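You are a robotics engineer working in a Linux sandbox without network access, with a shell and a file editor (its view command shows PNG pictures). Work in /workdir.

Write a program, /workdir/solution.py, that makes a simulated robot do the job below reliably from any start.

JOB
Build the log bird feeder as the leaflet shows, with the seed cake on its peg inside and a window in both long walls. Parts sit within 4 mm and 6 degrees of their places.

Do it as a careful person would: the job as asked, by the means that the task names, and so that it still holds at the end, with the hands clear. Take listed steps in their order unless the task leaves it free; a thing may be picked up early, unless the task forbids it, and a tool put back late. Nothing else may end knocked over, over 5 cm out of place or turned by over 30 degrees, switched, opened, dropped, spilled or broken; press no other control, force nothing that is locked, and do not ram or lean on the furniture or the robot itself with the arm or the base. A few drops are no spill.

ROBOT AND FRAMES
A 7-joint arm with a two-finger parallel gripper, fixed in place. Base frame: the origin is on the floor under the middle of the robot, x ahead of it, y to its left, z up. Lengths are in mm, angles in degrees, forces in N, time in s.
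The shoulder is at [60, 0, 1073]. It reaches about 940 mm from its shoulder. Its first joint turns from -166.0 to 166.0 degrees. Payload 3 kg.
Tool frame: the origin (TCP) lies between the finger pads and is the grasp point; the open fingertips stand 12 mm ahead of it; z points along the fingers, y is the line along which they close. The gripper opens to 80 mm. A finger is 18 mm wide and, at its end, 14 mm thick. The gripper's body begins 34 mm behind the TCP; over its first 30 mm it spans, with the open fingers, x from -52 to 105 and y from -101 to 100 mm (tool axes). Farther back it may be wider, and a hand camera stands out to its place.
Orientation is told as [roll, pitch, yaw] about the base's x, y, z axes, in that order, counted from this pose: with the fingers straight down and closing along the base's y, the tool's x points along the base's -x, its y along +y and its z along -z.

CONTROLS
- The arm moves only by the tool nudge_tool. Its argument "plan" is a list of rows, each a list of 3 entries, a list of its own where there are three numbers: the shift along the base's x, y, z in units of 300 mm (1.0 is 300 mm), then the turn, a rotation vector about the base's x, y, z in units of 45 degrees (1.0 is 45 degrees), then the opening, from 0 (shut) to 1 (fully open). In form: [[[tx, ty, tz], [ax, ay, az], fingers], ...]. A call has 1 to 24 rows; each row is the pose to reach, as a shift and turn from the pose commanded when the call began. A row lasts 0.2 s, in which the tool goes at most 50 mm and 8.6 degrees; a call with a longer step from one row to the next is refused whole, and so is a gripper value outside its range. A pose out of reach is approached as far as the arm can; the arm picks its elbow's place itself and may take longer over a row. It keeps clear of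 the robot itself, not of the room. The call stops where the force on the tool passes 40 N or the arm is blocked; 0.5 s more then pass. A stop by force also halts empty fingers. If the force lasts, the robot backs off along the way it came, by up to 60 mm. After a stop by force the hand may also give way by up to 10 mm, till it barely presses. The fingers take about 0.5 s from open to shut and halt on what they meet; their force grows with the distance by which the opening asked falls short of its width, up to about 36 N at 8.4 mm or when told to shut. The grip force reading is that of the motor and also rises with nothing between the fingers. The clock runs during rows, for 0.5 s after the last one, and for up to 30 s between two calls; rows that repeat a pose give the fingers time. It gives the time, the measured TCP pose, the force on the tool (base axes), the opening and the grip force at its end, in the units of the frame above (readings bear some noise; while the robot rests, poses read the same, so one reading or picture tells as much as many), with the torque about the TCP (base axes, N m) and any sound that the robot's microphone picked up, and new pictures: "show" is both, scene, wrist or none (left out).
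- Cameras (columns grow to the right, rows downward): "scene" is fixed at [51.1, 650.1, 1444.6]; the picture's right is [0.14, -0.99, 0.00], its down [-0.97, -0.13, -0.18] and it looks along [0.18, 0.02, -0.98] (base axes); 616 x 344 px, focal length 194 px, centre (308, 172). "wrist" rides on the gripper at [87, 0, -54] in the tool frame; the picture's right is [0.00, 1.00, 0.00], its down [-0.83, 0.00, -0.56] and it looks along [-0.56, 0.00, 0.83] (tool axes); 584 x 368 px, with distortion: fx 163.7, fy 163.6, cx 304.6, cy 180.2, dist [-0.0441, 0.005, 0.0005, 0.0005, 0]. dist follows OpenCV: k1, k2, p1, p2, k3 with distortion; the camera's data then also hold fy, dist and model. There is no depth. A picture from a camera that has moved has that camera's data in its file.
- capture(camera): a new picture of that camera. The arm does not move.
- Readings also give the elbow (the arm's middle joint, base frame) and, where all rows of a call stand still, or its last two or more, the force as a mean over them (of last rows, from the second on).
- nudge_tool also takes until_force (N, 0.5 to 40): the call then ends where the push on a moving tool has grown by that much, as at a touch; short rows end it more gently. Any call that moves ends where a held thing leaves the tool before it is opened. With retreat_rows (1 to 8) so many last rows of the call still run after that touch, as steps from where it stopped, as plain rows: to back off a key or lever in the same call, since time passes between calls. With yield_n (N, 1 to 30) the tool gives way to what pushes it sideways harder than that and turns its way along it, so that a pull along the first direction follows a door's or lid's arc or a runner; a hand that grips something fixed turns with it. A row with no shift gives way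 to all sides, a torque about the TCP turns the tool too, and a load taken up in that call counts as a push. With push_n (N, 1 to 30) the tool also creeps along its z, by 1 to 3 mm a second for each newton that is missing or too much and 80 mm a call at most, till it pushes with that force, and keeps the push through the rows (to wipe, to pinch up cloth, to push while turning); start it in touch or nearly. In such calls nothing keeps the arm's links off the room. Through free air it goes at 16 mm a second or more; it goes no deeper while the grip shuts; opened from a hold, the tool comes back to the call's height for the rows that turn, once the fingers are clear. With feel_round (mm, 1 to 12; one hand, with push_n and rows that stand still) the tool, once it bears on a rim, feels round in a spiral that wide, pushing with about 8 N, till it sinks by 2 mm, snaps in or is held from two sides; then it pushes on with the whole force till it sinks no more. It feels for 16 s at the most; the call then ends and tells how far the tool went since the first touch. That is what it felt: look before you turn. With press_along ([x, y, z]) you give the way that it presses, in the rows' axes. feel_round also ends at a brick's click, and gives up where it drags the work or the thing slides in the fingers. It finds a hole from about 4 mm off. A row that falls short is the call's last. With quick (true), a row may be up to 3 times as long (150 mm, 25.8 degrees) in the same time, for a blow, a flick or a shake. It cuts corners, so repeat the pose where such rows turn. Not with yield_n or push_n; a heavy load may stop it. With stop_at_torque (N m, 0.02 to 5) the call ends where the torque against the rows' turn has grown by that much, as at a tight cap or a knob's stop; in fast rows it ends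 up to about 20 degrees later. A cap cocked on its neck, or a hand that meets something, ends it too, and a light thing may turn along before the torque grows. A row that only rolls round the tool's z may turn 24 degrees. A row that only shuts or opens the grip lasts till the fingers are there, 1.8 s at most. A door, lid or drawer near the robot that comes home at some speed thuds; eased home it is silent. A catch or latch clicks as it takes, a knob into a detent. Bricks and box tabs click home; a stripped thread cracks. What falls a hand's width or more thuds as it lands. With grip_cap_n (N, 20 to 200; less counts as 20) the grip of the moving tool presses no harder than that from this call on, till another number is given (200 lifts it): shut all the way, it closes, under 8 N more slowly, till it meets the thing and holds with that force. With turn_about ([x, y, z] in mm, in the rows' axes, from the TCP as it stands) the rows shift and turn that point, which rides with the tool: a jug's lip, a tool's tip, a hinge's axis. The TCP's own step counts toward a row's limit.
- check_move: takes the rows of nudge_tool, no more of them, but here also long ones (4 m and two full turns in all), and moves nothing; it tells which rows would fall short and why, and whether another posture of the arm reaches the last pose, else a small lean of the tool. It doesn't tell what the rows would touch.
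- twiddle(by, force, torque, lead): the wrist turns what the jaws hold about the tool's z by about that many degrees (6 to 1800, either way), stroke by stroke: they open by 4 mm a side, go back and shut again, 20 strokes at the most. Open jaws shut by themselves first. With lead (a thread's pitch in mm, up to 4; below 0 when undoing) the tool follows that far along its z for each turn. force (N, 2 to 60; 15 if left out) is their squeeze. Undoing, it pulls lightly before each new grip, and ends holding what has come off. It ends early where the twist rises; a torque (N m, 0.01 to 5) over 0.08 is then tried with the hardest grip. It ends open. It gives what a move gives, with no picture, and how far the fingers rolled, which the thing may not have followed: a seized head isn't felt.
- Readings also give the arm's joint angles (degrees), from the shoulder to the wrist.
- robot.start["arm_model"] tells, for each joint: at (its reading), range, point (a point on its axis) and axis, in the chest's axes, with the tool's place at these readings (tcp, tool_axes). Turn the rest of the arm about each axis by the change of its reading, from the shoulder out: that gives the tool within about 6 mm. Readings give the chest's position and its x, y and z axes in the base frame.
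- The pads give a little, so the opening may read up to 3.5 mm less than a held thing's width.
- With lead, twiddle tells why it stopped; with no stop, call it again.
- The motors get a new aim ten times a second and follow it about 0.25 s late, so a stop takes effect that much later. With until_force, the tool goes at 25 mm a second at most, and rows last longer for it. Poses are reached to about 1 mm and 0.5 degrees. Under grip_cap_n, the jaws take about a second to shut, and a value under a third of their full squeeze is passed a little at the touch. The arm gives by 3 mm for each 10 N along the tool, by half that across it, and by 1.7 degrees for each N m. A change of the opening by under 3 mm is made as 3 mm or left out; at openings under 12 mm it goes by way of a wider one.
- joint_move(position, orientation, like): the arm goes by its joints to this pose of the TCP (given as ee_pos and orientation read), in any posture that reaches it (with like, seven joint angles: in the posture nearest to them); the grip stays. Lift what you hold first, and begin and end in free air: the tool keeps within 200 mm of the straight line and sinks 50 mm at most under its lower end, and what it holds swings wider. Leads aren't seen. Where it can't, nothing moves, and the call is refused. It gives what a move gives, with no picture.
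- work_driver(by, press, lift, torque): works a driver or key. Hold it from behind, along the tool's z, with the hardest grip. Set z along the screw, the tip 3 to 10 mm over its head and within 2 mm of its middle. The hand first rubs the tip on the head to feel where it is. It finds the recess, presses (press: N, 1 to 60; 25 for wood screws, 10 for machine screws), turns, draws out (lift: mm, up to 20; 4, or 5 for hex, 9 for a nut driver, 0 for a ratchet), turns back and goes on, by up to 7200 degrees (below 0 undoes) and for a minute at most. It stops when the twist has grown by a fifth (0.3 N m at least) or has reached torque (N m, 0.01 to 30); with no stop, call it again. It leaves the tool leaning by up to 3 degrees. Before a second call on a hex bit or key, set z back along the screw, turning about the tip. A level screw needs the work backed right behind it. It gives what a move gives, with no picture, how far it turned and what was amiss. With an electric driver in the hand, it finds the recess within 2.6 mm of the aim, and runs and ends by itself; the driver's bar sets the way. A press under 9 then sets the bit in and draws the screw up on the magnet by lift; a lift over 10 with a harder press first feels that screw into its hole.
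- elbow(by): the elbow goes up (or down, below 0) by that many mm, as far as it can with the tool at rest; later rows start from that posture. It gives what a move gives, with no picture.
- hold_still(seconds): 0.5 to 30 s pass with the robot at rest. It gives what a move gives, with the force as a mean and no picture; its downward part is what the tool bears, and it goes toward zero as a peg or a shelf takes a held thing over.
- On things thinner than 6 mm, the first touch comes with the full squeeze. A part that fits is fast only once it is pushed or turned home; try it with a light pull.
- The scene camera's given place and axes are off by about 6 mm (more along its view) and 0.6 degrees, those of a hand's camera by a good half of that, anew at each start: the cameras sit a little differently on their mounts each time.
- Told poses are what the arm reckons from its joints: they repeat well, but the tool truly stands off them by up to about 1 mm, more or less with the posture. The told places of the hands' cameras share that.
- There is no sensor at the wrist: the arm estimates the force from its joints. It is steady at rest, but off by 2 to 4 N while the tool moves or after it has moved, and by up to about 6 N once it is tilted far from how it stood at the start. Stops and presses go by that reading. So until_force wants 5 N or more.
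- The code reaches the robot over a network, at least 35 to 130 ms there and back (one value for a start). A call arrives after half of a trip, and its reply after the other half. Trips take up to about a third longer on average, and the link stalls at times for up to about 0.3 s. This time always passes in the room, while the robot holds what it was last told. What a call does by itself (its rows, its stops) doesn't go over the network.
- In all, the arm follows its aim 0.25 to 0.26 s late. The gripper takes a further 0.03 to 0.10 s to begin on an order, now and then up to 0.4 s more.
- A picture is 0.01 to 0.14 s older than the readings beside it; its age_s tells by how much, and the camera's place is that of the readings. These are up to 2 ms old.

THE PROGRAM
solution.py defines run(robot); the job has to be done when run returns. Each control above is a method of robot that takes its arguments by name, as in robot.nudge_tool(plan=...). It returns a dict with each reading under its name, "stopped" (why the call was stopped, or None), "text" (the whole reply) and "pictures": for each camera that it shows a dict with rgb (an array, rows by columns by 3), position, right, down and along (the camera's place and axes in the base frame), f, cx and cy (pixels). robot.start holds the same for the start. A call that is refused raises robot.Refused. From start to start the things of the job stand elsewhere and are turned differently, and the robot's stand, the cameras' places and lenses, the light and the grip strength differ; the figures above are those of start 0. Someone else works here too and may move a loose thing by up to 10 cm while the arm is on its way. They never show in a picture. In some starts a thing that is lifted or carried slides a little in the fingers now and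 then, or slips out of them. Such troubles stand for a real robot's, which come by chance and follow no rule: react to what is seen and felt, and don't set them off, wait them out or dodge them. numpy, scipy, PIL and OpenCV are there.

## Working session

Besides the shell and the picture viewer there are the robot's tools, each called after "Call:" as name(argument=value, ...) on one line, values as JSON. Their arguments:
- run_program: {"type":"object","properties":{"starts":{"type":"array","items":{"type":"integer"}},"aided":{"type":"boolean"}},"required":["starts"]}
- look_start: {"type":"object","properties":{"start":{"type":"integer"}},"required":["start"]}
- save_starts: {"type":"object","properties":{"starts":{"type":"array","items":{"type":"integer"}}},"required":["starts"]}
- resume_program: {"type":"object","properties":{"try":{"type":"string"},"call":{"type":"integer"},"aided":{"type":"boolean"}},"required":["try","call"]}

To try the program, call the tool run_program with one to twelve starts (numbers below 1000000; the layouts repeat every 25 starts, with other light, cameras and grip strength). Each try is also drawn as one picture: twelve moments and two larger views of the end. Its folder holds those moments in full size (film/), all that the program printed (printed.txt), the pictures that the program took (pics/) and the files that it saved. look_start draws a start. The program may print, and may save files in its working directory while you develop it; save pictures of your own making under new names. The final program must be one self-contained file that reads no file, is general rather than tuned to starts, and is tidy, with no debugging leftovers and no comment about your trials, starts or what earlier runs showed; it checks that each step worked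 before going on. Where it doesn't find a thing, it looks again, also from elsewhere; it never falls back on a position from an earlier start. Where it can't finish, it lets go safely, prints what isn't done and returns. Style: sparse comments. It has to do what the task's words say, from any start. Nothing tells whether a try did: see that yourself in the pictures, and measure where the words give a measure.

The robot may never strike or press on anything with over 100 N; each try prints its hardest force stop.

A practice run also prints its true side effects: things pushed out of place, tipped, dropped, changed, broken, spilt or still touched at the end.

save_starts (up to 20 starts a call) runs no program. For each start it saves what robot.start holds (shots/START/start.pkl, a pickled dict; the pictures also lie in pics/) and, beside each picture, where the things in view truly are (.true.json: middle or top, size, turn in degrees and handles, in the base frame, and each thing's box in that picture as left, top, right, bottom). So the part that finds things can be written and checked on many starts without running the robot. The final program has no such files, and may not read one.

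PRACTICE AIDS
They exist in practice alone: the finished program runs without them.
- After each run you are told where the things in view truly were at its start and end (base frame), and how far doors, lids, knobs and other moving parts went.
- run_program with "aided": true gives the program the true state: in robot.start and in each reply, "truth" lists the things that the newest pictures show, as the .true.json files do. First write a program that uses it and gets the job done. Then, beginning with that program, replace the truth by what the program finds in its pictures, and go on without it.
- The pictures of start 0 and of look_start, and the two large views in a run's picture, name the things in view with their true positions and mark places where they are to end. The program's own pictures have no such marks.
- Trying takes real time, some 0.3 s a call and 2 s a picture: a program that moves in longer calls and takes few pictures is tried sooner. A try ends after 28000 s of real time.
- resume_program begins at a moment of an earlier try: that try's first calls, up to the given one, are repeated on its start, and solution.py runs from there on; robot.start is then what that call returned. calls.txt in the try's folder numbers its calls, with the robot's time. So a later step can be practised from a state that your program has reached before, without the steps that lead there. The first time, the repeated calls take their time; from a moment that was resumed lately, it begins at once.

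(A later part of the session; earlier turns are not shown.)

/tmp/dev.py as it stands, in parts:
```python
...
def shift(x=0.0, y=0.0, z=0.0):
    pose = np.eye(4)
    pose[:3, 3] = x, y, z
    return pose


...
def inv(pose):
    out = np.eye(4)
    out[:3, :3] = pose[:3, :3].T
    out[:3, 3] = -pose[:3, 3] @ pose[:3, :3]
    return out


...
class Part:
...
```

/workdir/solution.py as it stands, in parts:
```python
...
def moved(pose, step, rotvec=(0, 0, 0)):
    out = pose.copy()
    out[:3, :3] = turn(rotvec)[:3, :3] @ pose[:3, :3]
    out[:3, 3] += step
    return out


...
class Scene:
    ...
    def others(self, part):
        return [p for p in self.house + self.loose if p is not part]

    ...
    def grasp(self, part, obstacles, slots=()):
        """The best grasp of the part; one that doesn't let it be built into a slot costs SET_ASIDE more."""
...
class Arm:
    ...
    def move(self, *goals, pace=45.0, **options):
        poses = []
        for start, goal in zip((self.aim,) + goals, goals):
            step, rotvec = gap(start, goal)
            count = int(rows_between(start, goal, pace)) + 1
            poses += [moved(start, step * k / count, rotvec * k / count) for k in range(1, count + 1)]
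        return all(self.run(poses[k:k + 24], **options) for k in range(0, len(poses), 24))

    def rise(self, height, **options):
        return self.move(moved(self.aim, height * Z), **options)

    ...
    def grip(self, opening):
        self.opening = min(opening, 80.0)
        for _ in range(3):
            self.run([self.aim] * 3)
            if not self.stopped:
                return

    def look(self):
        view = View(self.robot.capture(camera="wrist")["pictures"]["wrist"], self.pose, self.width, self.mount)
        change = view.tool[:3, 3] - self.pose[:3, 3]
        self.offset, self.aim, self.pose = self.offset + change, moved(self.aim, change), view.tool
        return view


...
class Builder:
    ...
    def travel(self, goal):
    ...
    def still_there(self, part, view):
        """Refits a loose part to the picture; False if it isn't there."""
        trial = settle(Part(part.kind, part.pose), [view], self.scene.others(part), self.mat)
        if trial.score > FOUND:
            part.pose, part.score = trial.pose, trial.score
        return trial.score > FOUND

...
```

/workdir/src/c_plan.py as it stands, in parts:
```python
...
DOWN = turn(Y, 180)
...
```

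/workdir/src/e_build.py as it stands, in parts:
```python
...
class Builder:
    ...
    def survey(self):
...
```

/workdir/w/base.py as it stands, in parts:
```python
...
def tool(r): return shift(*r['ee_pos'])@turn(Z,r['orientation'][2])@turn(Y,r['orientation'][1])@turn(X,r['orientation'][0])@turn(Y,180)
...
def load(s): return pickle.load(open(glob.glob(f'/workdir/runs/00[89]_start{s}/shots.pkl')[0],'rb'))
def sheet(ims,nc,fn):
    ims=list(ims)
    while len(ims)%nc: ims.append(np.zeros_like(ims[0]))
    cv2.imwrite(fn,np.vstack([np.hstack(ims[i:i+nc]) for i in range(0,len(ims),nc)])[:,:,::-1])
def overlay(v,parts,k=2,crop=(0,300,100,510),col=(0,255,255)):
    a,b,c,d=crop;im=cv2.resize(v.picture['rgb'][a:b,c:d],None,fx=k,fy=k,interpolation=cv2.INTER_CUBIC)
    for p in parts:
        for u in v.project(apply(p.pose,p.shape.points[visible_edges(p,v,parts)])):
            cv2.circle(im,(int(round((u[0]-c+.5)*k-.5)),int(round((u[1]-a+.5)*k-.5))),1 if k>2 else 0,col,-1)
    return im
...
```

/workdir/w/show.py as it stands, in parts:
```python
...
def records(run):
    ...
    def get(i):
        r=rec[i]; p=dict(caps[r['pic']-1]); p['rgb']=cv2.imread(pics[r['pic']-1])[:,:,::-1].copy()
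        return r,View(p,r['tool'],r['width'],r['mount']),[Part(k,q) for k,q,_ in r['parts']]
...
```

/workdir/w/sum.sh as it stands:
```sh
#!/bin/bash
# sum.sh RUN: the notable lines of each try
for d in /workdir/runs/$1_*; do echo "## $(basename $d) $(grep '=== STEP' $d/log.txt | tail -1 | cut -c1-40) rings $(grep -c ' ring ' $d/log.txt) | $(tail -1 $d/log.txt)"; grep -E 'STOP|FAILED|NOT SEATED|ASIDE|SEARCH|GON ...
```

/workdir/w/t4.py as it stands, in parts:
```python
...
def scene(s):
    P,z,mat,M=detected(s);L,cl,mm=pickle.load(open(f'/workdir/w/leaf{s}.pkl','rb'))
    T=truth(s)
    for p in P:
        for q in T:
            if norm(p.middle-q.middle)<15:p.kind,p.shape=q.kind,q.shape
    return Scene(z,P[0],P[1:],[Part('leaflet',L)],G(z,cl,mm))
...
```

Call:
run_program(starts=[101,102,103,104,105,106,107,108,110,111,112,113])

```text
start 101: the program ran to its end; ended at 572 s after 347 calls; force stops 0; side effects: none; picture: runs/024_start101/film.png
truly, at the start (base frame, mm): 
truly, at the end (base frame, mm): feeder floor middle [615.0, -91.0, 758.0], turned 10.0 degrees; window log middle [621.0, -119.0, 780.0], turned 10.0 degrees; short log middle [671.0, -66.0, 793.0], turned 100.0 degrees; short log middle [556.0, -86.0, 768.0], turned -80.0 degrees; gable middle [607.0, -33.0, 842.0], turned 10.0 degrees; roof half middle [676.0, -65.0, 854.0], turned 10.0 degrees; gable middle [622.0, -119.0, 842.0], turned 10.0 degrees; roof half middle [553.0, -86.0, 854.0], turned -170.0 degrees; ridge beam middle [615.0, -76.0, 866.0], turned -80.0 degrees; perch middle [629.0, -163.0, 773.0], turned 10.0 degrees
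real 1544 s, 85 pictures

start 102: the program ran to its end; ended at 193 s after 106 calls; force stops 0; side effects: none; picture: runs/024_start102/film.png
truly, at the start (base frame, mm): 
truly, at the end (base frame, mm): 
Not finished: no cake was found
real 566 s, 47 pictures

start 103: the program ran to its end; ended at 272 s after 144 calls; force stops 0; side effects: none; picture: runs/024_start103/film.png
truly, at the start (base frame, mm): feeder floor middle [530.0, 122.0, 758.0], turned 90.0 degrees; seed cake middle [664.0, -88.0, 752.0], turned -11.0 degrees; short log middle [215.0, 404.0, 752.0], turned 51.0 degrees; short log middle [216.0, 333.0, 752.0], turned 48.0 degrees; window log middle [381.0, 658.0, 752.0], turned 68.0 degrees; window log middle [413.0, 543.0, 752.0], turned 62.0 degrees; short log middle [129.0, 424.0, 752.0], turned 30.0 degrees; short log middle [282.0, 268.0, 752.0], turned 18.0 degrees; window log middle [404.0, 429.0, 752.0], turned 51.0 degrees; window log middle [434.0, 397.0, 752.0], turned 45.0 degrees; short log middle [345.0, 215.0, 752.0], turned 48.0 degrees; short log middle [378.0, 195.0, 752.0], turned 45.0 degrees; gable middle [471.0, 384.0, 764.0], turned 43.0 degrees; roof half middle [748.0, 32.0, 750.0], turned -34.0 degrees; gable middle [671.0, 277.0, 764.0], turned -42.0 degrees; roof half middle [945.0, -9.0, 750.0], turned -50.0 degrees
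truly, at the end (base frame, mm): short log middle [215.0, 404.0, 752.0], turned 51.0 degrees; short log middle [216.0, 333.0, 752.0], turned 48.0 degrees; window log middle [381.0, 658.0, 752.0], turned 68.0 degrees; window log middle [413.0, 543.0, 752.0], turned 62.0 degrees; short log middle [129.0, 424.0, 752.0], turned 30.0 degrees; window log middle [404.0, 429.0, 752.0], turned 51.0 degrees; window log middle [434.0, 397.0, 752.0], turned 45.0 degrees; gable middle [471.0, 384.0, 764.0], turned 43.0 degrees; gable middle [671.0, 277.0, 764.0], turned -42.0 degrees; fan vane middle [81.0, 491.0, 766.0], turned 45.0 degrees; fan vane middle [49.0, 524.0, 766.0], turned 45.0 degrees; fan vane middle [16.0, 556.0, 766.0], turned 45.0 degrees; fan hub middle [163.0, 601.0, 756.0], turned -45.0 degrees; fan vane middle [-17.0, 589.0, 766.0], turned 45.0 degrees; slotted block middle [-17.0, 556.0, 752.0], turned -45.0 degrees; fan vane middle [-49.0, 621.0, 766.0], turned 45.0 degrees
Not finished: no cake was found
real 728 s, 55 pictures

start 104: the program did not end by itself; ended at 63 s after 39 calls; force stops 0; side effects: none; picture: runs/024_start104/film.png
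truly, at the start (base frame, mm): feeder floor middle [359.0, 496.0, 758.0], turned 100.0 degrees; seed cake middle [436.0, 322.0, 752.0], turned 129.0 degrees; short log middle [-99.0, 311.0, 752.0], turned -34.0 degrees; short log middle [-145.0, 571.0, 752.0], turned 47.0 degrees; window log middle [-2.0, 735.0, 752.0], turned -82.0 degrees; window log middle [-23.0, 501.0, 752.0], turned 97.0 degrees; short log middle [52.0, 351.0, 752.0], turned 83.0 degrees; short log middle [197.0, 337.0, 752.0], turned 104.0 degrees; window log middle [24.0, 543.0, 752.0], turned 90.0 degrees; window log middle [70.0, 549.0, 752.0], turned 96.0 degrees; short log middle [118.0, 339.0, 752.0], turned 101.0 degrees; short log middle [301.0, 297.0, 752.0], turned 139.0 degrees; gable middle [120.0, 526.0, 764.0], turned -85.0 degrees; roof half middle [545.0, 508.0, 750.0], turned 0.0 degrees; gable middle [202.0, 584.0, 764.0], turned 76.0 degrees; roof half middle [675.0, 584.0, 750.0], turned 176.0 degrees
truly, at the end (base frame, mm): feeder floor middle [359.0, 496.0, 758.0], turned 100.0 degrees; short log middle [-99.0, 311.0, 752.0], turned -34.0 degrees; short log middle [-145.0, 571.0, 752.0], turned 47.0 degrees; window log middle [-2.0, 735.0, 752.0], turned -82.0 degrees; window log middle [-23.0, 501.0, 752.0], turned 97.0 degrees; short log middle [52.0, 351.0, 752.0], turned 83.0 degrees; short log middle [197.0, 337.0, 752.0], turned 104.0 degrees; window log middle [24.0, 543.0, 752.0], turned 90.0 degrees; window log middle [70.0, 549.0, 752.0], turned 96.0 degrees; short log middle [118.0, 339.0, 752.0], turned 101.0 degrees; short log middle [301.0, 297.0, 752.0], turned 139.0 degrees; gable middle [120.0, 526.0, 764.0], turned -85.0 degrees; roof half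 middle [545.0, 508.0, 750.0], turned 0.0 degrees; gable middle [202.0, 584.0, 764.0], turned 76.0 degrees; roof half middle [675.0, 584.0, 750.0], turned 176.0 degrees; ridge beam middle [650.0, 339.0, 760.0], turned -2.0 degrees

start 105: the program did not end by itself; ended at 63 s after 39 calls; force stops 0; side effects: none; picture: runs/024_start105/film.png
truly, at the start (base frame, mm): 
truly, at the end (base frame, mm):

start 106: the program ran to its end; ended at 43 s after 29 calls; force stops 0; side effects: none; picture: runs/024_start106/film.png
truly, at the start (base frame, mm): 
truly, at the end (base frame, mm): 
Not finished: the leaflet was not found
real 91 s, 13 pictures

start 107: the program ran to its end; ended at 222 s after 138 calls; force stops 0; side effects: none; picture: runs/024_start107/film.png
truly, at the start (base frame, mm): 
truly, at the end (base frame, mm): 
Not finished: no cake was found
real 617 s, 55 pictures

start 108: the program ran to its end; ended at 189 s after 108 calls; force stops 0; side effects: none; picture: runs/024_start108/film.png
truly, at the start (base frame, mm): feeder floor middle [429.0, 286.0, 758.0], turned -43.0 degrees; seed cake middle [577.0, 243.0, 752.0], turned -45.0 degrees; short log middle [134.0, 589.0, 752.0], turned 46.0 degrees; short log middle [165.0, 548.0, 752.0], turned 40.0 degrees; window log middle [302.0, 738.0, 752.0], turned 73.0 degrees; window log middle [204.0, 813.0, 752.0], turned 56.0 degrees; short log middle [203.0, 522.0, 752.0], turned 45.0 degrees; short log middle [225.0, 482.0, 752.0], turned 41.0 degrees; window log middle [332.0, 635.0, 752.0], turned 45.0 degrees; window log middle [368.0, 603.0, 752.0], turned 45.0 degrees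; short log middle [94.0, 660.0, 752.0], turned 69.0 degrees; short log middle [305.0, 432.0, 752.0], turned -85.0 degrees; gable middle [387.0, 570.0, 764.0], turned 45.0 degrees; roof half middle [710.0, 303.0, 750.0], turned -49.0 degrees; gable middle [529.0, 539.0, 764.0], turned 95.0 degrees; roof half middle [767.0, 115.0, 750.0], turned -5.0 degrees
truly, at the end (base frame, mm): feeder floor middle [429.0, 286.0, 758.0], turned -43.0 degrees; seed cake middle [427.0, 293.0, 781.0], turned -36.0 degrees; short log middle [134.0, 589.0, 752.0], turned 46.0 degrees; short log middle [165.0, 548.0, 752.0], turned 40.0 degrees; window log middle [302.0, 738.0, 752.0], turned 73.0 degrees; window log middle [204.0, 813.0, 752.0], turned 56.0 degrees; short log middle [203.0, 522.0, 752.0], turned 45.0 degrees; short log middle [225.0, 482.0, 752.0], turned 41.0 degrees; window log middle [332.0, 635.0, 752.0], turned 45.0 degrees; window log middle [368.0, 603.0, 752.0], turned 45.0 degrees; short log middle [94.0, 660.0, 752.0], turned 69.0 degrees; short log middle [305.0, 432.0, 752.0], turned -85.0 degrees; gable middle [387.0, 570.0, 764.0], turned 45.0 degrees; roof half middle [710.0, 303.0, 750.0], turned -49.0 degrees; gable middle [529.0, 539.0, 764.0], turned 95.0 degrees; roof half middle [767.0, 115.0, 750.0], turned -5.0 degrees
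Not finished: no cake was found
real 591 s, 48 pictures

start 110: the program ran to its end; ended at 588 s after 321 calls; force stops 0; side effects: none; picture: runs/024_start110/film.png
truly, at the start (base frame, mm): 
truly, at the end (base frame, mm): feeder floor middle [472.0, 358.0, 758.0], turned -19.0 degrees; seed cake middle [477.0, 372.0, 768.0], turned -125.0 degrees; short log middle [423.0, 392.0, 817.0], turned -109.0 degrees; short log middle [423.0, 391.0, 793.0], turned 71.0 degrees; window log middle [463.0, 331.0, 780.0], turned -19.0 degrees; short log middle [532.0, 354.0, 768.0], turned -109.0 degrees; window log middle [464.0, 331.0, 805.0], turned 161.0 degrees; short log middle [533.0, 354.0, 817.0], turned -109.0 degrees; short log middle [533.0, 354.0, 793.0], turned -109.0 degrees; gable middle [463.0, 332.0, 842.0], turned 161.0 degrees; roof half middle [419.0, 392.0, 854.0], turned 161.0 degrees; gable middle [492.0, 415.0, 842.0], turned 161.0 degrees; roof half middle [536.0, 353.0, 854.0], turned -19.0 degrees; ridge beam middle [477.0, 373.0, 866.0], turned -109.0 degrees; perch middle [449.0, 289.0, 773.0], turned 161.0 degrees; leaflet middle [675.0, 515.0, 873.0], turned -46.0 degrees
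real 1515 s, 80 pictures

start 111: the program ran to its end; ended at 292 s after 150 calls; force stops 0; side effects: none; picture: runs/024_start111/film.png
truly, at the start (base frame, mm): 
truly, at the end (base frame, mm): 
Not finished: no cake was found
real 741 s, 60 pictures

start 112: the program ran to its end; ended at 205 s after 113 calls; force stops 0; side effects: none; picture: runs/024_start112/film.png
truly, at the start (base frame, mm): 
truly, at the end (base frame, mm): 
Not finished: no cake was found
real 574 s, 49 pictures

start 113: the program ran to its end; ended at 195 s after 114 calls; force stops 0; side effects: none; picture: runs/024_start113/film.png
truly, at the start (base frame, mm): feeder floor middle [547.0, 390.0, 758.0], turned 135.0 degrees; seed cake middle [482.0, 245.0, 752.0], turned -165.0 degrees; short log middle [28.0, 625.0, 752.0], turned 36.0 degrees; short log middle [79.0, 530.0, 752.0], turned 17.0 degrees; window log middle [201.0, 772.0, 752.0], turned -154.0 degrees; window log middle [223.0, 664.0, 752.0], turned 27.0 degrees; short log middle [347.0, 193.0, 752.0], turned -23.0 degrees; short log middle [200.0, 438.0, 752.0], turned 34.0 degrees; window log middle [226.0, 559.0, 752.0], turned 46.0 degrees; window log middle [311.0, 572.0, 752.0], turned 56.0 degrees; short log middle [247.0, 408.0, 752.0], turned 49.0 degrees; short log middle [272.0, 371.0, 752.0], turned 45.0 degrees; gable middle [378.0, 523.0, 764.0], turned 62.0 degrees; roof half middle [679.0, 277.0, 750.0], turned -43.0 degrees; gable middle [360.0, 382.0, 764.0], turned 50.0 degrees; roof half middle [773.0, 152.0, 750.0], turned 150.0 degrees
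truly, at the end (base frame, mm): feeder floor middle [547.0, 390.0, 758.0], turned 135.0 degrees; seed cake middle [518.0, 374.0, 779.0], turned -148.0 degrees; short log middle [28.0, 625.0, 752.0], turned 36.0 degrees; short log middle [79.0, 530.0, 752.0], turned 17.0 degrees; window log middle [201.0, 772.0, 752.0], turned -154.0 degrees; window log middle [223.0, 664.0, 752.0], turned 27.0 degrees; short log middle [347.0, 193.0, 752.0], turned -23.0 degrees; short log middle [200.0, 438.0, 752.0], turned 34.0 degrees; window log middle [226.0, 559.0, 752.0], turned 46.0 degrees; window log middle [311.0, 572.0, 752.0], turned 56.0 degrees; short log middle [247.0, 408.0, 752.0], turned 49.0 degrees; short log middle [272.0, 371.0, 752.0], turned 45.0 degrees; gable middle [378.0, 523.0, 764.0], turned 62.0 degrees; roof half middle [679.0, 277.0, 750.0], turned -43.0 degrees; gable middle [360.0, 382.0, 764.0], turned 50.0 degrees; roof half middle [773.0, 152.0, 750.0], turned 150.0 degrees
Not finished: no cake was found
real 586 s, 50 pictures
```

```bash
cd /workdir; awk 'NR%8==1' /tmp/mon.txt | head -40 | tr '\n' ';'; echo; w/sum.sh 024
```

```text
12:24:31 3735240 0.15 1;12:26:31 2984496 0.44 25;12:28:32 851644 7.37 34;12:32:24 314428 17.36 28;12:34:25 1076312 3.65 28;12:36:25 1875744 0.88 19;12:38:25 2802228 0.53 10;12:40:25 3123544 0.36 7;12:42:26 3132024 0.06 7;12:44:26 3137244 0.09 7;12:46:26 3137808 0.01 7;12:48:27 3133548 0.10 7;12:50:27 3138648 0.01 7;12:52:27 3723288 0.07 1;
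## 024_start101  314  514 1381 === STEP 9 roof half rings 8 |  347  572 1544 END pics 85
  62  145  478 STOP stopped in row 3: the held thing left the tool [499.4, -322.3, 760.9] [-0.8, 0.3, 1.0] 44.8
  66  150  494   SLID cake 0.38 [ 7.37 -0.16 -3.47  0.   -1.78 -0.09]
  72  162  528 STOP stopped in row 7: the held thing left the tool [610.7, -82.5, 782.1] [-2.2, 2.2, -0.2] 46.0
  77  167  540   NOT SEATED 0.52 [ 2.36 -0.15 -2.26  0.19  0.57  0.01]
  79  169  545   PICK FAILED 72.0
  88  180  574   SLID cake 0.36 [ 0.2   0.28  0.63  0.06 -0.97 -0.  ]
 116  220  674   SLID short log 0.29 [ 0.12 -0.17  0.03 -0.06  0.18 -0.07]
 264  446 1209   SET ASIDE
## 024_start102   59  114  430 === STEP 0 cake rings 0 |  106  193  566 END pics 47
  66  147  471 STOP stopped in row 3: the held thing left the tool [496.8, 140.6, 760.3] [-2.3, 1.1, 1.0] 45.6
  70  153  486   SEARCH [(['cake'], 1)] [390.59 400.92 840.99]
  88  171  529   SEARCHED [] missing [(['cake'], 1)]
  88  171  529   SEARCH [(['cake'], 1)] [375.49 400.86 757.38]
 106  193  566   SEARCHED [] missing [(['cake'], 1)]
## 024_start103   55  100  393 === STEP 0 cake rings 0 |  144  272  728 END pics 55
  62  116  424 STOP stopped in row 3: the held thing left the tool [665.0, -88.1, 761.0] [-0.1, 1.4, 1.1] 40.2
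  66  126  444   SEARCH [(['cake'], 1)] [514.72 122.02 840.67]
  68  131  453   SEARCHED [('cake', array([621.45,  -6.15, 752.27]), 0.66, array([-0.,  0.,  1.]))] missing []
  70  137  465   there False cake 0.66 [0. 0. 0. 0. 0. 0.]
  70  137  465   SEARCH [(['cake'], 1)] [621.45  -6.15 752.27]
  72  143  474   SEARCHED [('cake', array([570.32, -27.18, 752.27]), 0.8, array([0., 0., 1.]))] missing []
  72  143  474   PICK FAILED 79.6
  78  154  492 STOP stopped in row 3: the held thing left the tool [572.4, -27.8, 760.8] [-1.0, 0.9, 1.7] 45.2
  82  162  511   SLID cake 0.36 [ 5.25  5.19 -4.44  1.4  -1.41 -0.02]
  88  172  538   NOT SEATED 0.35 [-2.38 -2.56  8.05  0.11 -2.88 -0.02]
  96  189  564 STOP stopped in row 3: the held thing left the tool [519.6, 120.2, 784.2] [-1.2, 0.8, 2.1] 45.6
 100  193  581   SLID cake 0.19 [ 2.17  3.   -0.87 -6.66  6.72  0.01]
 106  207  619   NOT SEATED 0.25 [-1.16 -1.37  6.67  0.11  0.31  0.01]
 108  215  631   there False cake 0.25 [0. 0. 0. 0. 0. 0.]
## 024_start104  rings 0 |   15   24   51   straighten [67.2, -25.6, 1.0, 145.9, 0.2, 59.5, -0.3] [67.2, -25.6, 1.0, 145.8, 0.2, 59.5, -0.3]
## 024_start105  rings 0 |   15   25   62   straighten [69.7, -25.9, -4.0, 146.0, -2.0, 59.6, 1.5] [66.4, -25.8, -0.9, 146.0, -0.3, 59.6, 0.2]
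## 024_start106  rings 0 |   29   42   91 END pics 13
## 024_start107   55  102  395 === STEP 0 cake rings 1 |  138  222  617 END pics 55
  55  102  395   SEARCH [(['cake'], 1)] [381.14 468.76 757.34]
  59  125  421   SEARCHED [('cake', array([306.96, 324.1 , 751.84]), 0.51, array([ 0., -0.,  1.]))] missing []
  61  131  432   PICK FAILED 72.0
  67  140  445 STOP stopped in row 3: the held thing left the tool [307.1, 325.4, 760.4] [-1.8, 1.0, 2.7] 43.5
  69  143  451   BACK OFF [ 2.13  0.09 -0.66  0.2  -0.1   0.54] 71.8
  72  145  456   PICK FAILED 79.8
  80  156  475   SEARCH [(['cake'], 1)] [305.14 328.13 822.24]
  82  158  482   SEARCHED [('cake', array([303.72, 328.72, 751.84]), 0.73, array([ 0., -0.,  1.]))] missing []
  82  158  482   PICK FAILED 79.9
  88  166  493 STOP stopped in row 2: the held thing left the tool [305.7, 327.9, 760.2] [-0.8, 0.0, 0.0] 44.7
  92  170  507   SLID cake 0.30 [-1.79  7.49 -3.75  2.44  0.57  0.06]
 100  182  533   NOT SEATED 0.21 [ 0.65 -2.8   5.45  0.04 -2.46 -0.02]
 102  183  537   there False cake 0.21 [0. 0. 0. 0. 0. 0.]
 102  183  537   SEARCH [(['cake'], 1)] [388.49 478.7  772.07]
## 024_start108   55  100  425 === STEP 0 cake rings 0 |  108  189  591 END pics 48
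  64  138  475   SLID cake 0.39 [ 7.61  0.74 -5.85  0.08 -3.01  0.01]
  70  146  497   NOT SEATED 0.21 [-0.68  0.03  3.1  -0.07 -4.11  0.  ]
  72  148  502   there False cake 0.21 [0. 0. 0. 0. 0. 0.]
  72  148  502   SEARCH [(['cake'], 1)] [439.3  297.94 770.21]
  90  167  545   SEARCHED [] missing [(['cake'], 1)]
  90  167  545   PICK FAILED 80.0
  90  167  545   SEARCH [(['cake'], 1)] [430.44 287.46 757.64]
 108  189  591   SEARCHED [] missing [(['cake'], 1)]
## 024_start110  292  534 1380 === STEP 9 roof half rings 5 |  321  588 1515 END pics 80
  65  126  446   BACK OFF [-0.51  0.66 -0.31 -0.3  -0.2  -1.63] 71.6
  68  129  454   PICK FAILED 79.4
  77  144  487   SLID cake 0.30 [ 4.59  1.64 -4.83 -0.74  3.68  0.01]
 124  232  668   SLID notch-up log 0.39 [-0.05  0.01  0.91  0.06 -0.21 -0.5 ]
 184  340  907   SLID notch-down log 0.36 [ 0.08  0.27  0.27 -0.05  0.05 -0.14]
 200  370  981   SLID notch-down log 0.45 [ 0.84  0.14 -0.91 -0.14 -3.62 -0.19]
 314  576 1483   SLID roof half 0.48 [ 0.02 -0.68 -5.03 -0.74 -0.24 -0.08]
## 024_start111   55   95  398 === STEP 0 cake rings 1 |  150  292  741 END pics 60
  64  136  453 STOP stopped in row 7: the held thing left the tool [553.0, 206.3, 810.5] [0.2, -0.5, 1.0] 46.2
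  64  136  453   TRAVEL FAILED [565.65  41.51 809.75  52.72  -0.1    0.1 ] [534.3   22.6  810.25  -0.1    0.1   -0.4 ] [22.9, 24.3, -0.1, 129.9, -0.8, 26.0, 1.0] []
  65  137  455   SEARCH [(['cake'], 1), (['notch-up log', 'notch-down log', 'gable'], 1)] [552.89 205.56 842.03]
  83  163  511   SEARCHED [('cake', array([553.97, 205.6 , 752.23]), 0.7, array([0., 0., 1.])), ('gable', array([379.34, 534.52, 765.02]), 0.6, array([-0., -0.,  1.]))] missing []
  91  189  555 STOP stopped in row 7: the held thing left the tool [530.5, 282.6, 809.9] [1.2, -1.3, 1.3] 45.9
  91  189  555   TRAVEL FAILED [565.56  41.51 809.65  52.69  -0.    -0.  ] [548.16  30.88 809.65  16.72   0.1    0.1 ] [17.6, 26.6, 12.4, 126.7, -11.7, 27.8, -8.4] []
  92  190  557   SEARCH [(['cake'], 1)] [530.36 281.35 840.63]
  94  191  561   SEARCHED [('cake', array([519.81, 254.69, 752.23]), 0.89, array([0., 0., 1.]))] missing []
 100  210  593 STOP stopped in row 3: the held thing left the tool [519.2, 256.1, 760.3] [1.0, -0.4, 2.5] 39.8
 104  217  614   SLID cake 0.30 [-7.31  1.07 -3.55  0.38  1.67 -0.  ]
 112  231  643   NOT SEATED 0.30 [ 2.25  0.07  6.76 -0.04  3.14  0.  ]
 114  237  654   there False cake 0.30 [0. 0. 0. 0. 0. 0.]
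 114  237  654   SEARCH [(['cake'], 1)] [484.67 372.19 774.34]
 132  263  695   SEARCHED [] missing [(['cake'], 1)]
## 024_start112   57  116  402 === STEP 0 cake rings 1 |  113  205  574 END pics 49
  63  140  430 STOP stopped in row 3: the held thing left the tool [631.6, -16.7, 761.2] [1.0, -0.1, -0.2] 44.3
  67  146  445   SLID cake 0.37 [ 7.29  0.26 -3.82  0.27 -1.43 -0.05]
  75  157  475   NOT SEATED 0.14 [ 0.88  0.67  1.78 -0.19 -0.79 -0.01]
  77  159  479   there False cake 0.14 [0. 0. 0. 0. 0. 0.]
  77  159  479   SEARCH [(['cake'], 1)] [580.15 199.43 768.77]
  95  182  525   SEARCHED [] missing [(['cake'], 1)]
  95  182  525   PICK FAILED 79.9
  95  182  525   SEARCH [(['cake'], 1)] [590.52 187.27 757.49]
 113  205  574   SEARCHED [] missing [(['cake'], 1)]
## 024_start113   57   88  387 === STEP 0 cake rings 0 |  114  194  586 END pics 50
  60  108  410   PICK FAILED 72.0
  66  117  427 STOP stopped in row 2: the held thing left the tool [483.0, 246.2, 754.8] [1.2, 1.5, 1.3] 46.0
  70  123  446   SLID cake 0.41 [ 7.68  1.29 -6.01  0.03 -3.35  0.01]
  76  133  472   NOT SEATED 0.16 [-0.39 -0.54 -0.81 -0.01  0.85 -0.01]
  78  135  477   there False cake 0.16 [0. 0. 0. 0. 0. 0.]
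  78  135  477   SEARCH [(['cake'], 1), (['notch-up log', 'notch-down log', 'gable'], 1), (['short log'], 2)] [535.5  379.55 760.3 ]
  96  163  536   SEARCHED [('gable', array([376.01, 523.3 , 759.19]), 0.66, array([-0., -0.,  1.])), ('short log', array([245.9 , 407.95, 746.65]), 0.51, array([0., 0., 1.])), ('short log', 
  96  163  536   PICK FAILED 79.8
  96  163  536   SEARCH [(['cake'], 1)] [546.1  390.8  751.61]
 114  194  586   SEARCHED [] missing [(['cake'], 1)]
```

```bash
cd /workdir
cat > w/calls.py <<'EOF'
import sys,pickle,glob,numpy as np
f=glob.glob(f'/workdir/runs/{sys.argv[1]}*')[0]; st,R=pickle.load(open(f+'/replies.pkl','rb'))
for i in range(int(sys.argv[2]),min(int(sys.argv[3]),len(R))+1):
    n,k,o=R[i-1]
    if n=='capture': print(i,'cap'); continue
    p=k.get('plan'); print(i,n[:5],len(p) if p else '', 'ask %.1f'%(p[-1][2]*80) if p else '', np.round(np.array(p[-1][0])*300,1) if p else '', '->',o.get('t'),o.get('ee_pos'),'w',o.get('width'),'f',o.get('finger_force'),o.get('wrist_force'),(o.get('stopped') or '')[:45])
EOF
python3 w/calls.py 024_start101 60 67; python3 w/calls.py 024_start103 60 66;  python3 w/calls.py 024_start111 61 64; python3 w/calls.py 024_start108 60 64; python3 w/calls.py 024_start110 62 76
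```

```text
60 nudge 9 ask 71.6 [  0.   0. -40.] -> 142.5 [499.3, -322.3, 760.6] w 72.0 f 0.0 [-0.9, 0.4, 0.1] 
61 nudge 3 ask 54.0 [0. 0. 0.] -> 143.9 [499.3, -322.3, 760.6] w 54.0 f 0.1 [-0.9, 0.3, 0.2] 
62 nudge 3 ask 45.8 [0. 0. 0.] -> 144.9 [499.4, -322.3, 760.9] w 44.8 f 2.3 [-0.8, 0.3, 1.0] stopped in row 3: the held thing left the too
63 nudge 3 ask 45.8 [0. 0. 0.] -> 146.1 [499.4, -322.3, 760.9] w 44.8 f 2.7 [-0.7, 0.4, 0.3] 
64 nudge 3 ask 45.8 [ 0.  0. 30.] -> 147.3 [499.2, -322.3, 790.6] w 44.8 f 2.7 [-0.3, -0.1, -0.6] 
65 nudge 13 ask 45.8 [114.2 247.   19. ] -> 150.5 [613.6, -76.5, 809.5] w 44.8 f 2.2 [-0.2, 0.3, -1.6] 
66 cap
67 nudge 2 ask 45.8 [-2.2 -6.6 -7. ] -> 151.8 [611.3, -81.7, 802.1] w 44.8 f 2.3 [-0.7, 1.3, -1.3] 
60 nudge 9 ask 71.6 [  0.   0. -40.] -> 112.9 [665.0, -88.2, 760.4] w 72.2 f 0.0 [-0.1, 1.3, 0.8] 
61 nudge 3 ask 54.0 [0. 0. 0.] -> 115.0 [665.0, -88.3, 760.7] w 53.8 f 0.1 [-0.1, 1.7, 0.9] 
62 nudge 3 ask 45.8 [0. 0. 0.] -> 116.5 [665.0, -88.1, 761.0] w 40.2 f 8.1 [-0.1, 1.4, 1.1] stopped in row 3: the held thing left the too
63 nudge 3 ask 45.8 [0. 0. 0.] -> 118.0 [665.0, -88.2, 761.0] w 46.4 f 1.1 [-0.4, 1.5, 0.9] 
64 nudge 3 ask 45.8 [ 0.  0. 30.] -> 119.5 [665.3, -88.1, 791.4] w 46.8 f 2.6 [-0.5, 1.5, 0.5] 
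65 nudge 21 ask 45.8 [-149.   210.2   19. ] -> 124.9 [516.7, 122.5, 810.4] w 45.6 f 0.0 [-0.5, 0.0, 0.2] 
66 nudge 1 ask 45.8 [ 0.  0. 40.] -> 126.0 [515.9, 121.8, 849.4] w 45.6 f 0.1 [-0.3, 0.7, 1.9] 
61 nudge 3 ask 54.0 [0. 0. 0.] -> 130.0 [563.1, 135.8, 760.9] w 54.1 f 0.1 [-0.6, 0.6, 1.6] 
62 nudge 3 ask 45.8 [0. 0. 0.] -> 132.2 [563.1, 135.8, 761.0] w 47.3 f 3.2 [-0.7, 0.6, 2.0] 
63 nudge 3 ask 45.8 [ 0.  0. 30.] -> 133.6 [562.8, 136.3, 791.1] w 46.6 f 1.8 [0.3, -0.4, -0.4] 
64 nudge 16 ask 45.8 [-79.9 239.2  19.3] -> 135.7 [553.0, 206.3, 810.5] w 46.2 f 0.0 [0.2, -0.5, 1.0] stopped in row 7: the held thing left the too
60 nudge 3 ask 54.0 [0. 0. 0.] -> 133.2 [578.9, 241.6, 760.3] w 54.0 f 0.1 [1.2, -1.5, -0.4] 
61 nudge 3 ask 45.8 [0. 0. 0.] -> 134.9 [578.9, 241.7, 760.4] w 46.2 f 1.2 [0.4, -2.3, -1.7] 
62 nudge 3 ask 45.8 [ 0.  0. 30.] -> 136.0 [579.0, 241.3, 790.6] w 46.4 f 2.3 [-0.2, -1.6, -0.7] 
63 nudge 6 ask 45.8 [-137.4   55.2   18.7] -> 137.8 [442.0, 296.7, 809.6] w 46.6 f 3.0 [1.3, -0.3, -1.6] 
64 cap
62 nudge 9 ask 71.6 [  0.   0. -40.] -> 120.0 [540.9, 148.8, 759.6] w 71.9 f 0.1 [-0.1, -1.7, -0.4] 
63 nudge 3 ask 54.0 [0. 0. 0.] -> 122.3 [540.9, 148.8, 759.8] w 53.9 f 0.0 [-0.2, -1.4, -0.4] 
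64 nudge 3 ask 45.8 [0. 0. 0.] -> 123.9 [540.9, 148.9, 760.0] w 46.5 f 0.9 [-0.2, -1.5, 0.2] 
65 nudge 3 ask 71.6 [0. 0. 0.] -> 125.5 [540.9, 148.9, 759.9] w 71.6 f 0.1 [-0.2, -1.4, -0.4] 
66 nudge 2 ask 71.6 [ 0.  0. 50.] -> 126.6 [540.4, 148.5, 809.6] w 71.6 f 0.0 [-0.5, -0.8, -0.5] 
67 nudge 3 ask 80.0 [ 38.2  11.9 100. ] -> 128.7 [578.9, 160.5, 910.7] w 79.4 f 0.0 [-0.1, 0.1, 0.0] 
68 cap
69 nudge 3 ask 71.6 [-38.  -12.3 -94.7] -> 131.3 [541.1, 147.6, 815.0] w 71.6 f 0.1 [-0.3, -0.8, -0.3] 
70 cap
71 nudge 1 ask 71.6 [ -0.2   1.2 -15.3] -> 132.8 [540.8, 149.5, 799.6] w 71.6 f 0.1 [-0.8, -0.9, 0.6] 
72 nudge 9 ask 71.6 [  0.   0. -40.] -> 135.4 [540.6, 149.4, 759.7] w 71.6 f 0.0 [0.1, -0.7, 1.4] 
73 nudge 3 ask 54.0 [0. 0. 0.] -> 137.6 [540.6, 149.4, 759.9] w 53.6 f 0.0 [0.1, -0.8, 1.8] 
74 nudge 3 ask 45.8 [0. 0. 0.] -> 139.0 [540.6, 149.5, 760.1] w 46.2 f 1.5 [0.0, -0.7, 2.3] 
75 nudge 3 ask 45.8 [ 0.  0. 30.] -> 140.3 [540.6, 149.6, 789.7] w 46.2 f 1.2 [0.2, -0.2, 0.3] 
76 nudge 8 ask 45.8 [-65.5 222.2  19.6] -> 143.6 [475.3, 371.1, 808.9] w 46.2 f 1.6 [0.4, -0.4, -0.2] 
```

```bash
cd /workdir; cat > w/exp3.py <<'EOF'

def run(robot):
    import os, pickle, sys, types
    m = types.ModuleType("sol"); m.__dict__.update(globals()); sys.modules["sol"] = m
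    n = int(os.getcwd().split("start")[-1]); out = open("log.txt", "w")
    st = pickle.load(open(f"/workdir/runs/024_start{n}/cp_0.pkl", "rb"))
    b = Builder(robot); b.scene, b.mat = st["scene"], st["mat"]; a = b.arm; a.mount = st["arm"]["mount"]
    cake = [p for p in b.scene.loose if p.kind == "cake"][0]
    g = b.scene.grasp(cake, b.scene.others(cake))
    W = {101: 43, 102: 44, 103: 45, 108: 42, 110: 44, 111: 43, 112: 41}[n]
    for rep in range(4):
        a.opening = 70; b.travel(moved(cake.pose @ g.tool, 55 * Z)); v = a.look(); ok = b.still_there(cake, v)
        print("there", ok, round(cake.score, 2), file=out)
        if not ok: break
        goal = cake.pose @ g.tool; a.move(moved(goal, 40 * Z)); a.move(goal, pace=10)
        def R(poses, w=None):
            a.opening = w or a.opening; a.run(poses); return "%.1f/%.1f%s" % (a.width, a.squeeze, "!" if a.stopped else "")
        seq = [[54, W], [W], [W + 9, W + 6, W + 3, W], [W + 9, W + 6, W + 3, W]][rep]
        r = [R([a.aim] * 3, w) for w in seq] + ["|"] + [R([a.aim]) for _ in range(4)] + ["up"]
        r += [R([moved(goal, 6 * Z), moved(goal, 12 * Z)]), R([a.aim])]
        r += ["shake", R([moved(goal, 12 * Z + d * X, 0.2 * d * Z) for d in (15, -15, 15, -15, 0)]), R([moved(goal, z * Z) for z in (50, 12, 50, 12)]), R([a.aim] * 5), R([goal])]
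        print(n, seq, *r, file=out, flush=True)
        a.grip(60); a.rise(40)
EOF
cat src/[a-y]_*.py w/exp3.py > solution.py
```

```text
(no output)
```

Call:
run_program(starts=[101,102,110,111,112])

```text
start 101: the program ran to its end; ended at 42 s after 37 calls; force stops 0; side effects: none; picture: runs/025_start101/film.png
truly, at the start (base frame, mm): 
truly, at the end (base frame, mm):

start 102: the program ran to its end; ended at 78 s after 75 calls; force stops 0; side effects: none; picture: runs/025_start102/film.png
truly, at the start (base frame, mm): 
truly, at the end (base frame, mm):

start 110: the program ran to its end; ended at 38 s after 37 calls; force stops 2, the hardest at 40 N; side effects: none; picture: runs/025_start110/film.png
truly, at the start (base frame, mm): 
truly, at the end (base frame, mm):

start 111: the program ran to its end; ended at 84 s after 75 calls; force stops 0; side effects: none; picture: runs/025_start111/film.png
truly, at the start (base frame, mm): 
truly, at the end (base frame, mm):

start 112: the program ran to its end; ended at 78 s after 75 calls; force stops 0; side effects: none; picture: runs/025_start112/film.png
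truly, at the start (base frame, mm): 
truly, at the end (base frame, mm):
```

```bash
cd /workdir; cat runs/025_*/log.txt
```

```text
there True 0.41
101 [54, 43] 54.0/0.1 42.0/4.3! | 42.0/4.6 42.0/4.3 42.0/4.7 42.0/4.5 up 42.0/4.1 42.0/4.2 shake 42.0/4.6 42.0/4.7 42.0/4.9 42.0/4.7
there True 0.44
101 [43] 43.5/0.2! | 43.2/0.6 42.8/2.6 42.5/2.5 42.8/2.3 up 42.5/2.3 42.5/1.9 shake 42.5/2.3 42.5/2.3 42.5/1.8 42.8/2.0
there False 0.44
there True 0.45
102 [54, 44] 54.0/0.1 44.5/2.4 | 44.5/2.2 44.5/2.2 44.5/2.5 44.5/1.9 up 44.5/2.3 44.5/2.1 shake 44.5/2.1 44.5/1.9 44.5/2.1 44.8/2.7
there True 0.44
102 [44] 44.3/2.2 | 44.3/2.3 44.3/2.4 44.4/1.6 44.3/2.3 up 44.3/2.0 44.3/2.4 shake 44.3/2.4 44.3/2.1 44.3/2.1 44.5/2.2
there True 0.44
102 [53, 50, 47, 44] 53.4/0.0 50.4/0.1 56.9/0.1! 44.5/2.3 | 44.5/2.5 44.5/2.3 44.5/1.7 44.5/1.9 up 44.5/2.1 44.5/2.0 shake 44.5/1.7 44.5/1.9 44.5/1.8 44.5/2.0
there True 0.41
102 [53, 50, 47, 44] 52.5/0.1 49.5/0.1 46.8/0.7! 43.8/2.4! | 43.8/2.3 43.8/2.6 43.8/1.8 43.8/2.1 up 43.8/2.1 43.8/2.4 shake 43.8/2.4 43.8/2.3 43.8/2.4 44.1/3.4
there True 0.56
110 [54, 44] 53.9/0.0 45.3/3.3 | 46.2/5.0 45.9/4.7 46.2/4.9 46.2/5.1 up 46.5/5.2 46.2/5.1 shake 46.5/5.3 45.9/4.5 45.6/3.4 45.9/4.0
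there True 0.6
110 [44] 45.6/2.6 | 45.3/3.9 44.6/2.9 45.0/3.7 45.3/4.2 up 47.1/7.8 44.0/8.6 shake 38.8/9.6! 44.3/0.1! 44.3/0.1 44.3/0.1!
there False 0.6
there True 0.54
111 [54, 43] 54.1/0.1 43.9/2.9 | 43.9/2.7 43.9/2.3 43.9/2.1 43.9/2.8 up 43.9/2.5 43.9/2.7 shake 43.9/2.7 44.2/3.1 43.9/3.0 44.2/3.4
there True 0.63
111 [43] 44.2/2.3 | 43.9/2.2 44.2/2.5 44.2/2.0 44.2/2.9 up 43.9/3.0 43.9/2.7 shake 43.9/2.3 43.9/2.3 43.9/2.3 44.2/2.8
there True 0.62
111 [52, 49, 46, 43] 52.0/0.2 49.3/0.9 46.6/2.6 43.5/3.1 | 43.5/2.6 43.5/2.6 43.5/2.5 43.5/2.8 up 43.5/2.8 43.5/2.3 shake 43.5/2.5 43.5/2.1 43.5/2.3 43.5/3.2
there True 0.68
111 [52, 49, 46, 43] 52.4/0.1 49.6/0.0 47.3/2.5 42.8/2.3! | 43.5/2.5 44.2/3.4 44.2/2.8 44.5/4.0 up 43.9/2.4 44.2/2.4 shake 44.2/3.3 43.5/1.8 43.9/1.7 44.9/5.0
there True 0.62
112 [54, 41] 54.0/0.0 41.8/3.0 | 42.1/3.4 41.8/3.8 42.1/3.6 41.8/3.7 up 41.8/3.4 41.8/3.5 shake 41.8/3.4 41.8/3.8 41.8/3.9 42.1/3.4
there True 0.62
112 [41] 41.8/3.1 | 41.8/3.9 41.8/3.4 41.8/3.4 41.8/3.6 up 41.8/3.7 41.8/4.0 shake 41.8/3.1 41.8/3.6 41.8/3.2 41.8/3.5
there True 0.68
112 [50, 47, 44, 41] 50.0/0.0 47.2/2.0 43.2/2.4! 41.0/4.4! | 41.0/4.5 41.0/4.1 41.0/4.0 41.0/4.2 up 41.0/3.8 41.0/3.3 shake 41.0/4.1 41.0/3.8 41.0/4.0 41.0/5.0
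there True 0.64
112 [50, 47, 44, 41] 50.0/0.1 47.5/1.0 43.2/2.7! 41.0/3.3 | 41.0/3.5 41.0/4.4 41.0/3.6 41.0/4.2 up 41.0/3.8 41.0/4.2 shake 41.0/4.5 41.0/3.5 41.0/4.1 41.0/4.2
```

```bash
cd /workdir/w; cat > q.py <<'EOF'
from show import *
ims=[]
for run in ['024_start101','024_start108','024_start112','024_start113']:
    rec,get=records(run)
    i=[k for k,r in enumerate(rec) if r['tag']=='held'][0]
    r,v,P=get(i)
    p=Part('cake',v.tool@inv(shift(0,0,20)@DOWN))
    print(run,v.tool[:3,3],r['width'])
    ims.append(overlay(v,[p],5,(175,300,240,370)))
sheet(ims,2,'a.png')
EOF
python3 q.py
```

```text
024_start101 [612.86 -76.36 809.5 ] 44.8
024_start108 [441.82 298.15 809.7 ] 46.6
024_start112 [581.66 198.98 809.75] 44.3
024_start113 [534.49 378.78 802.8 ] 45.8
```

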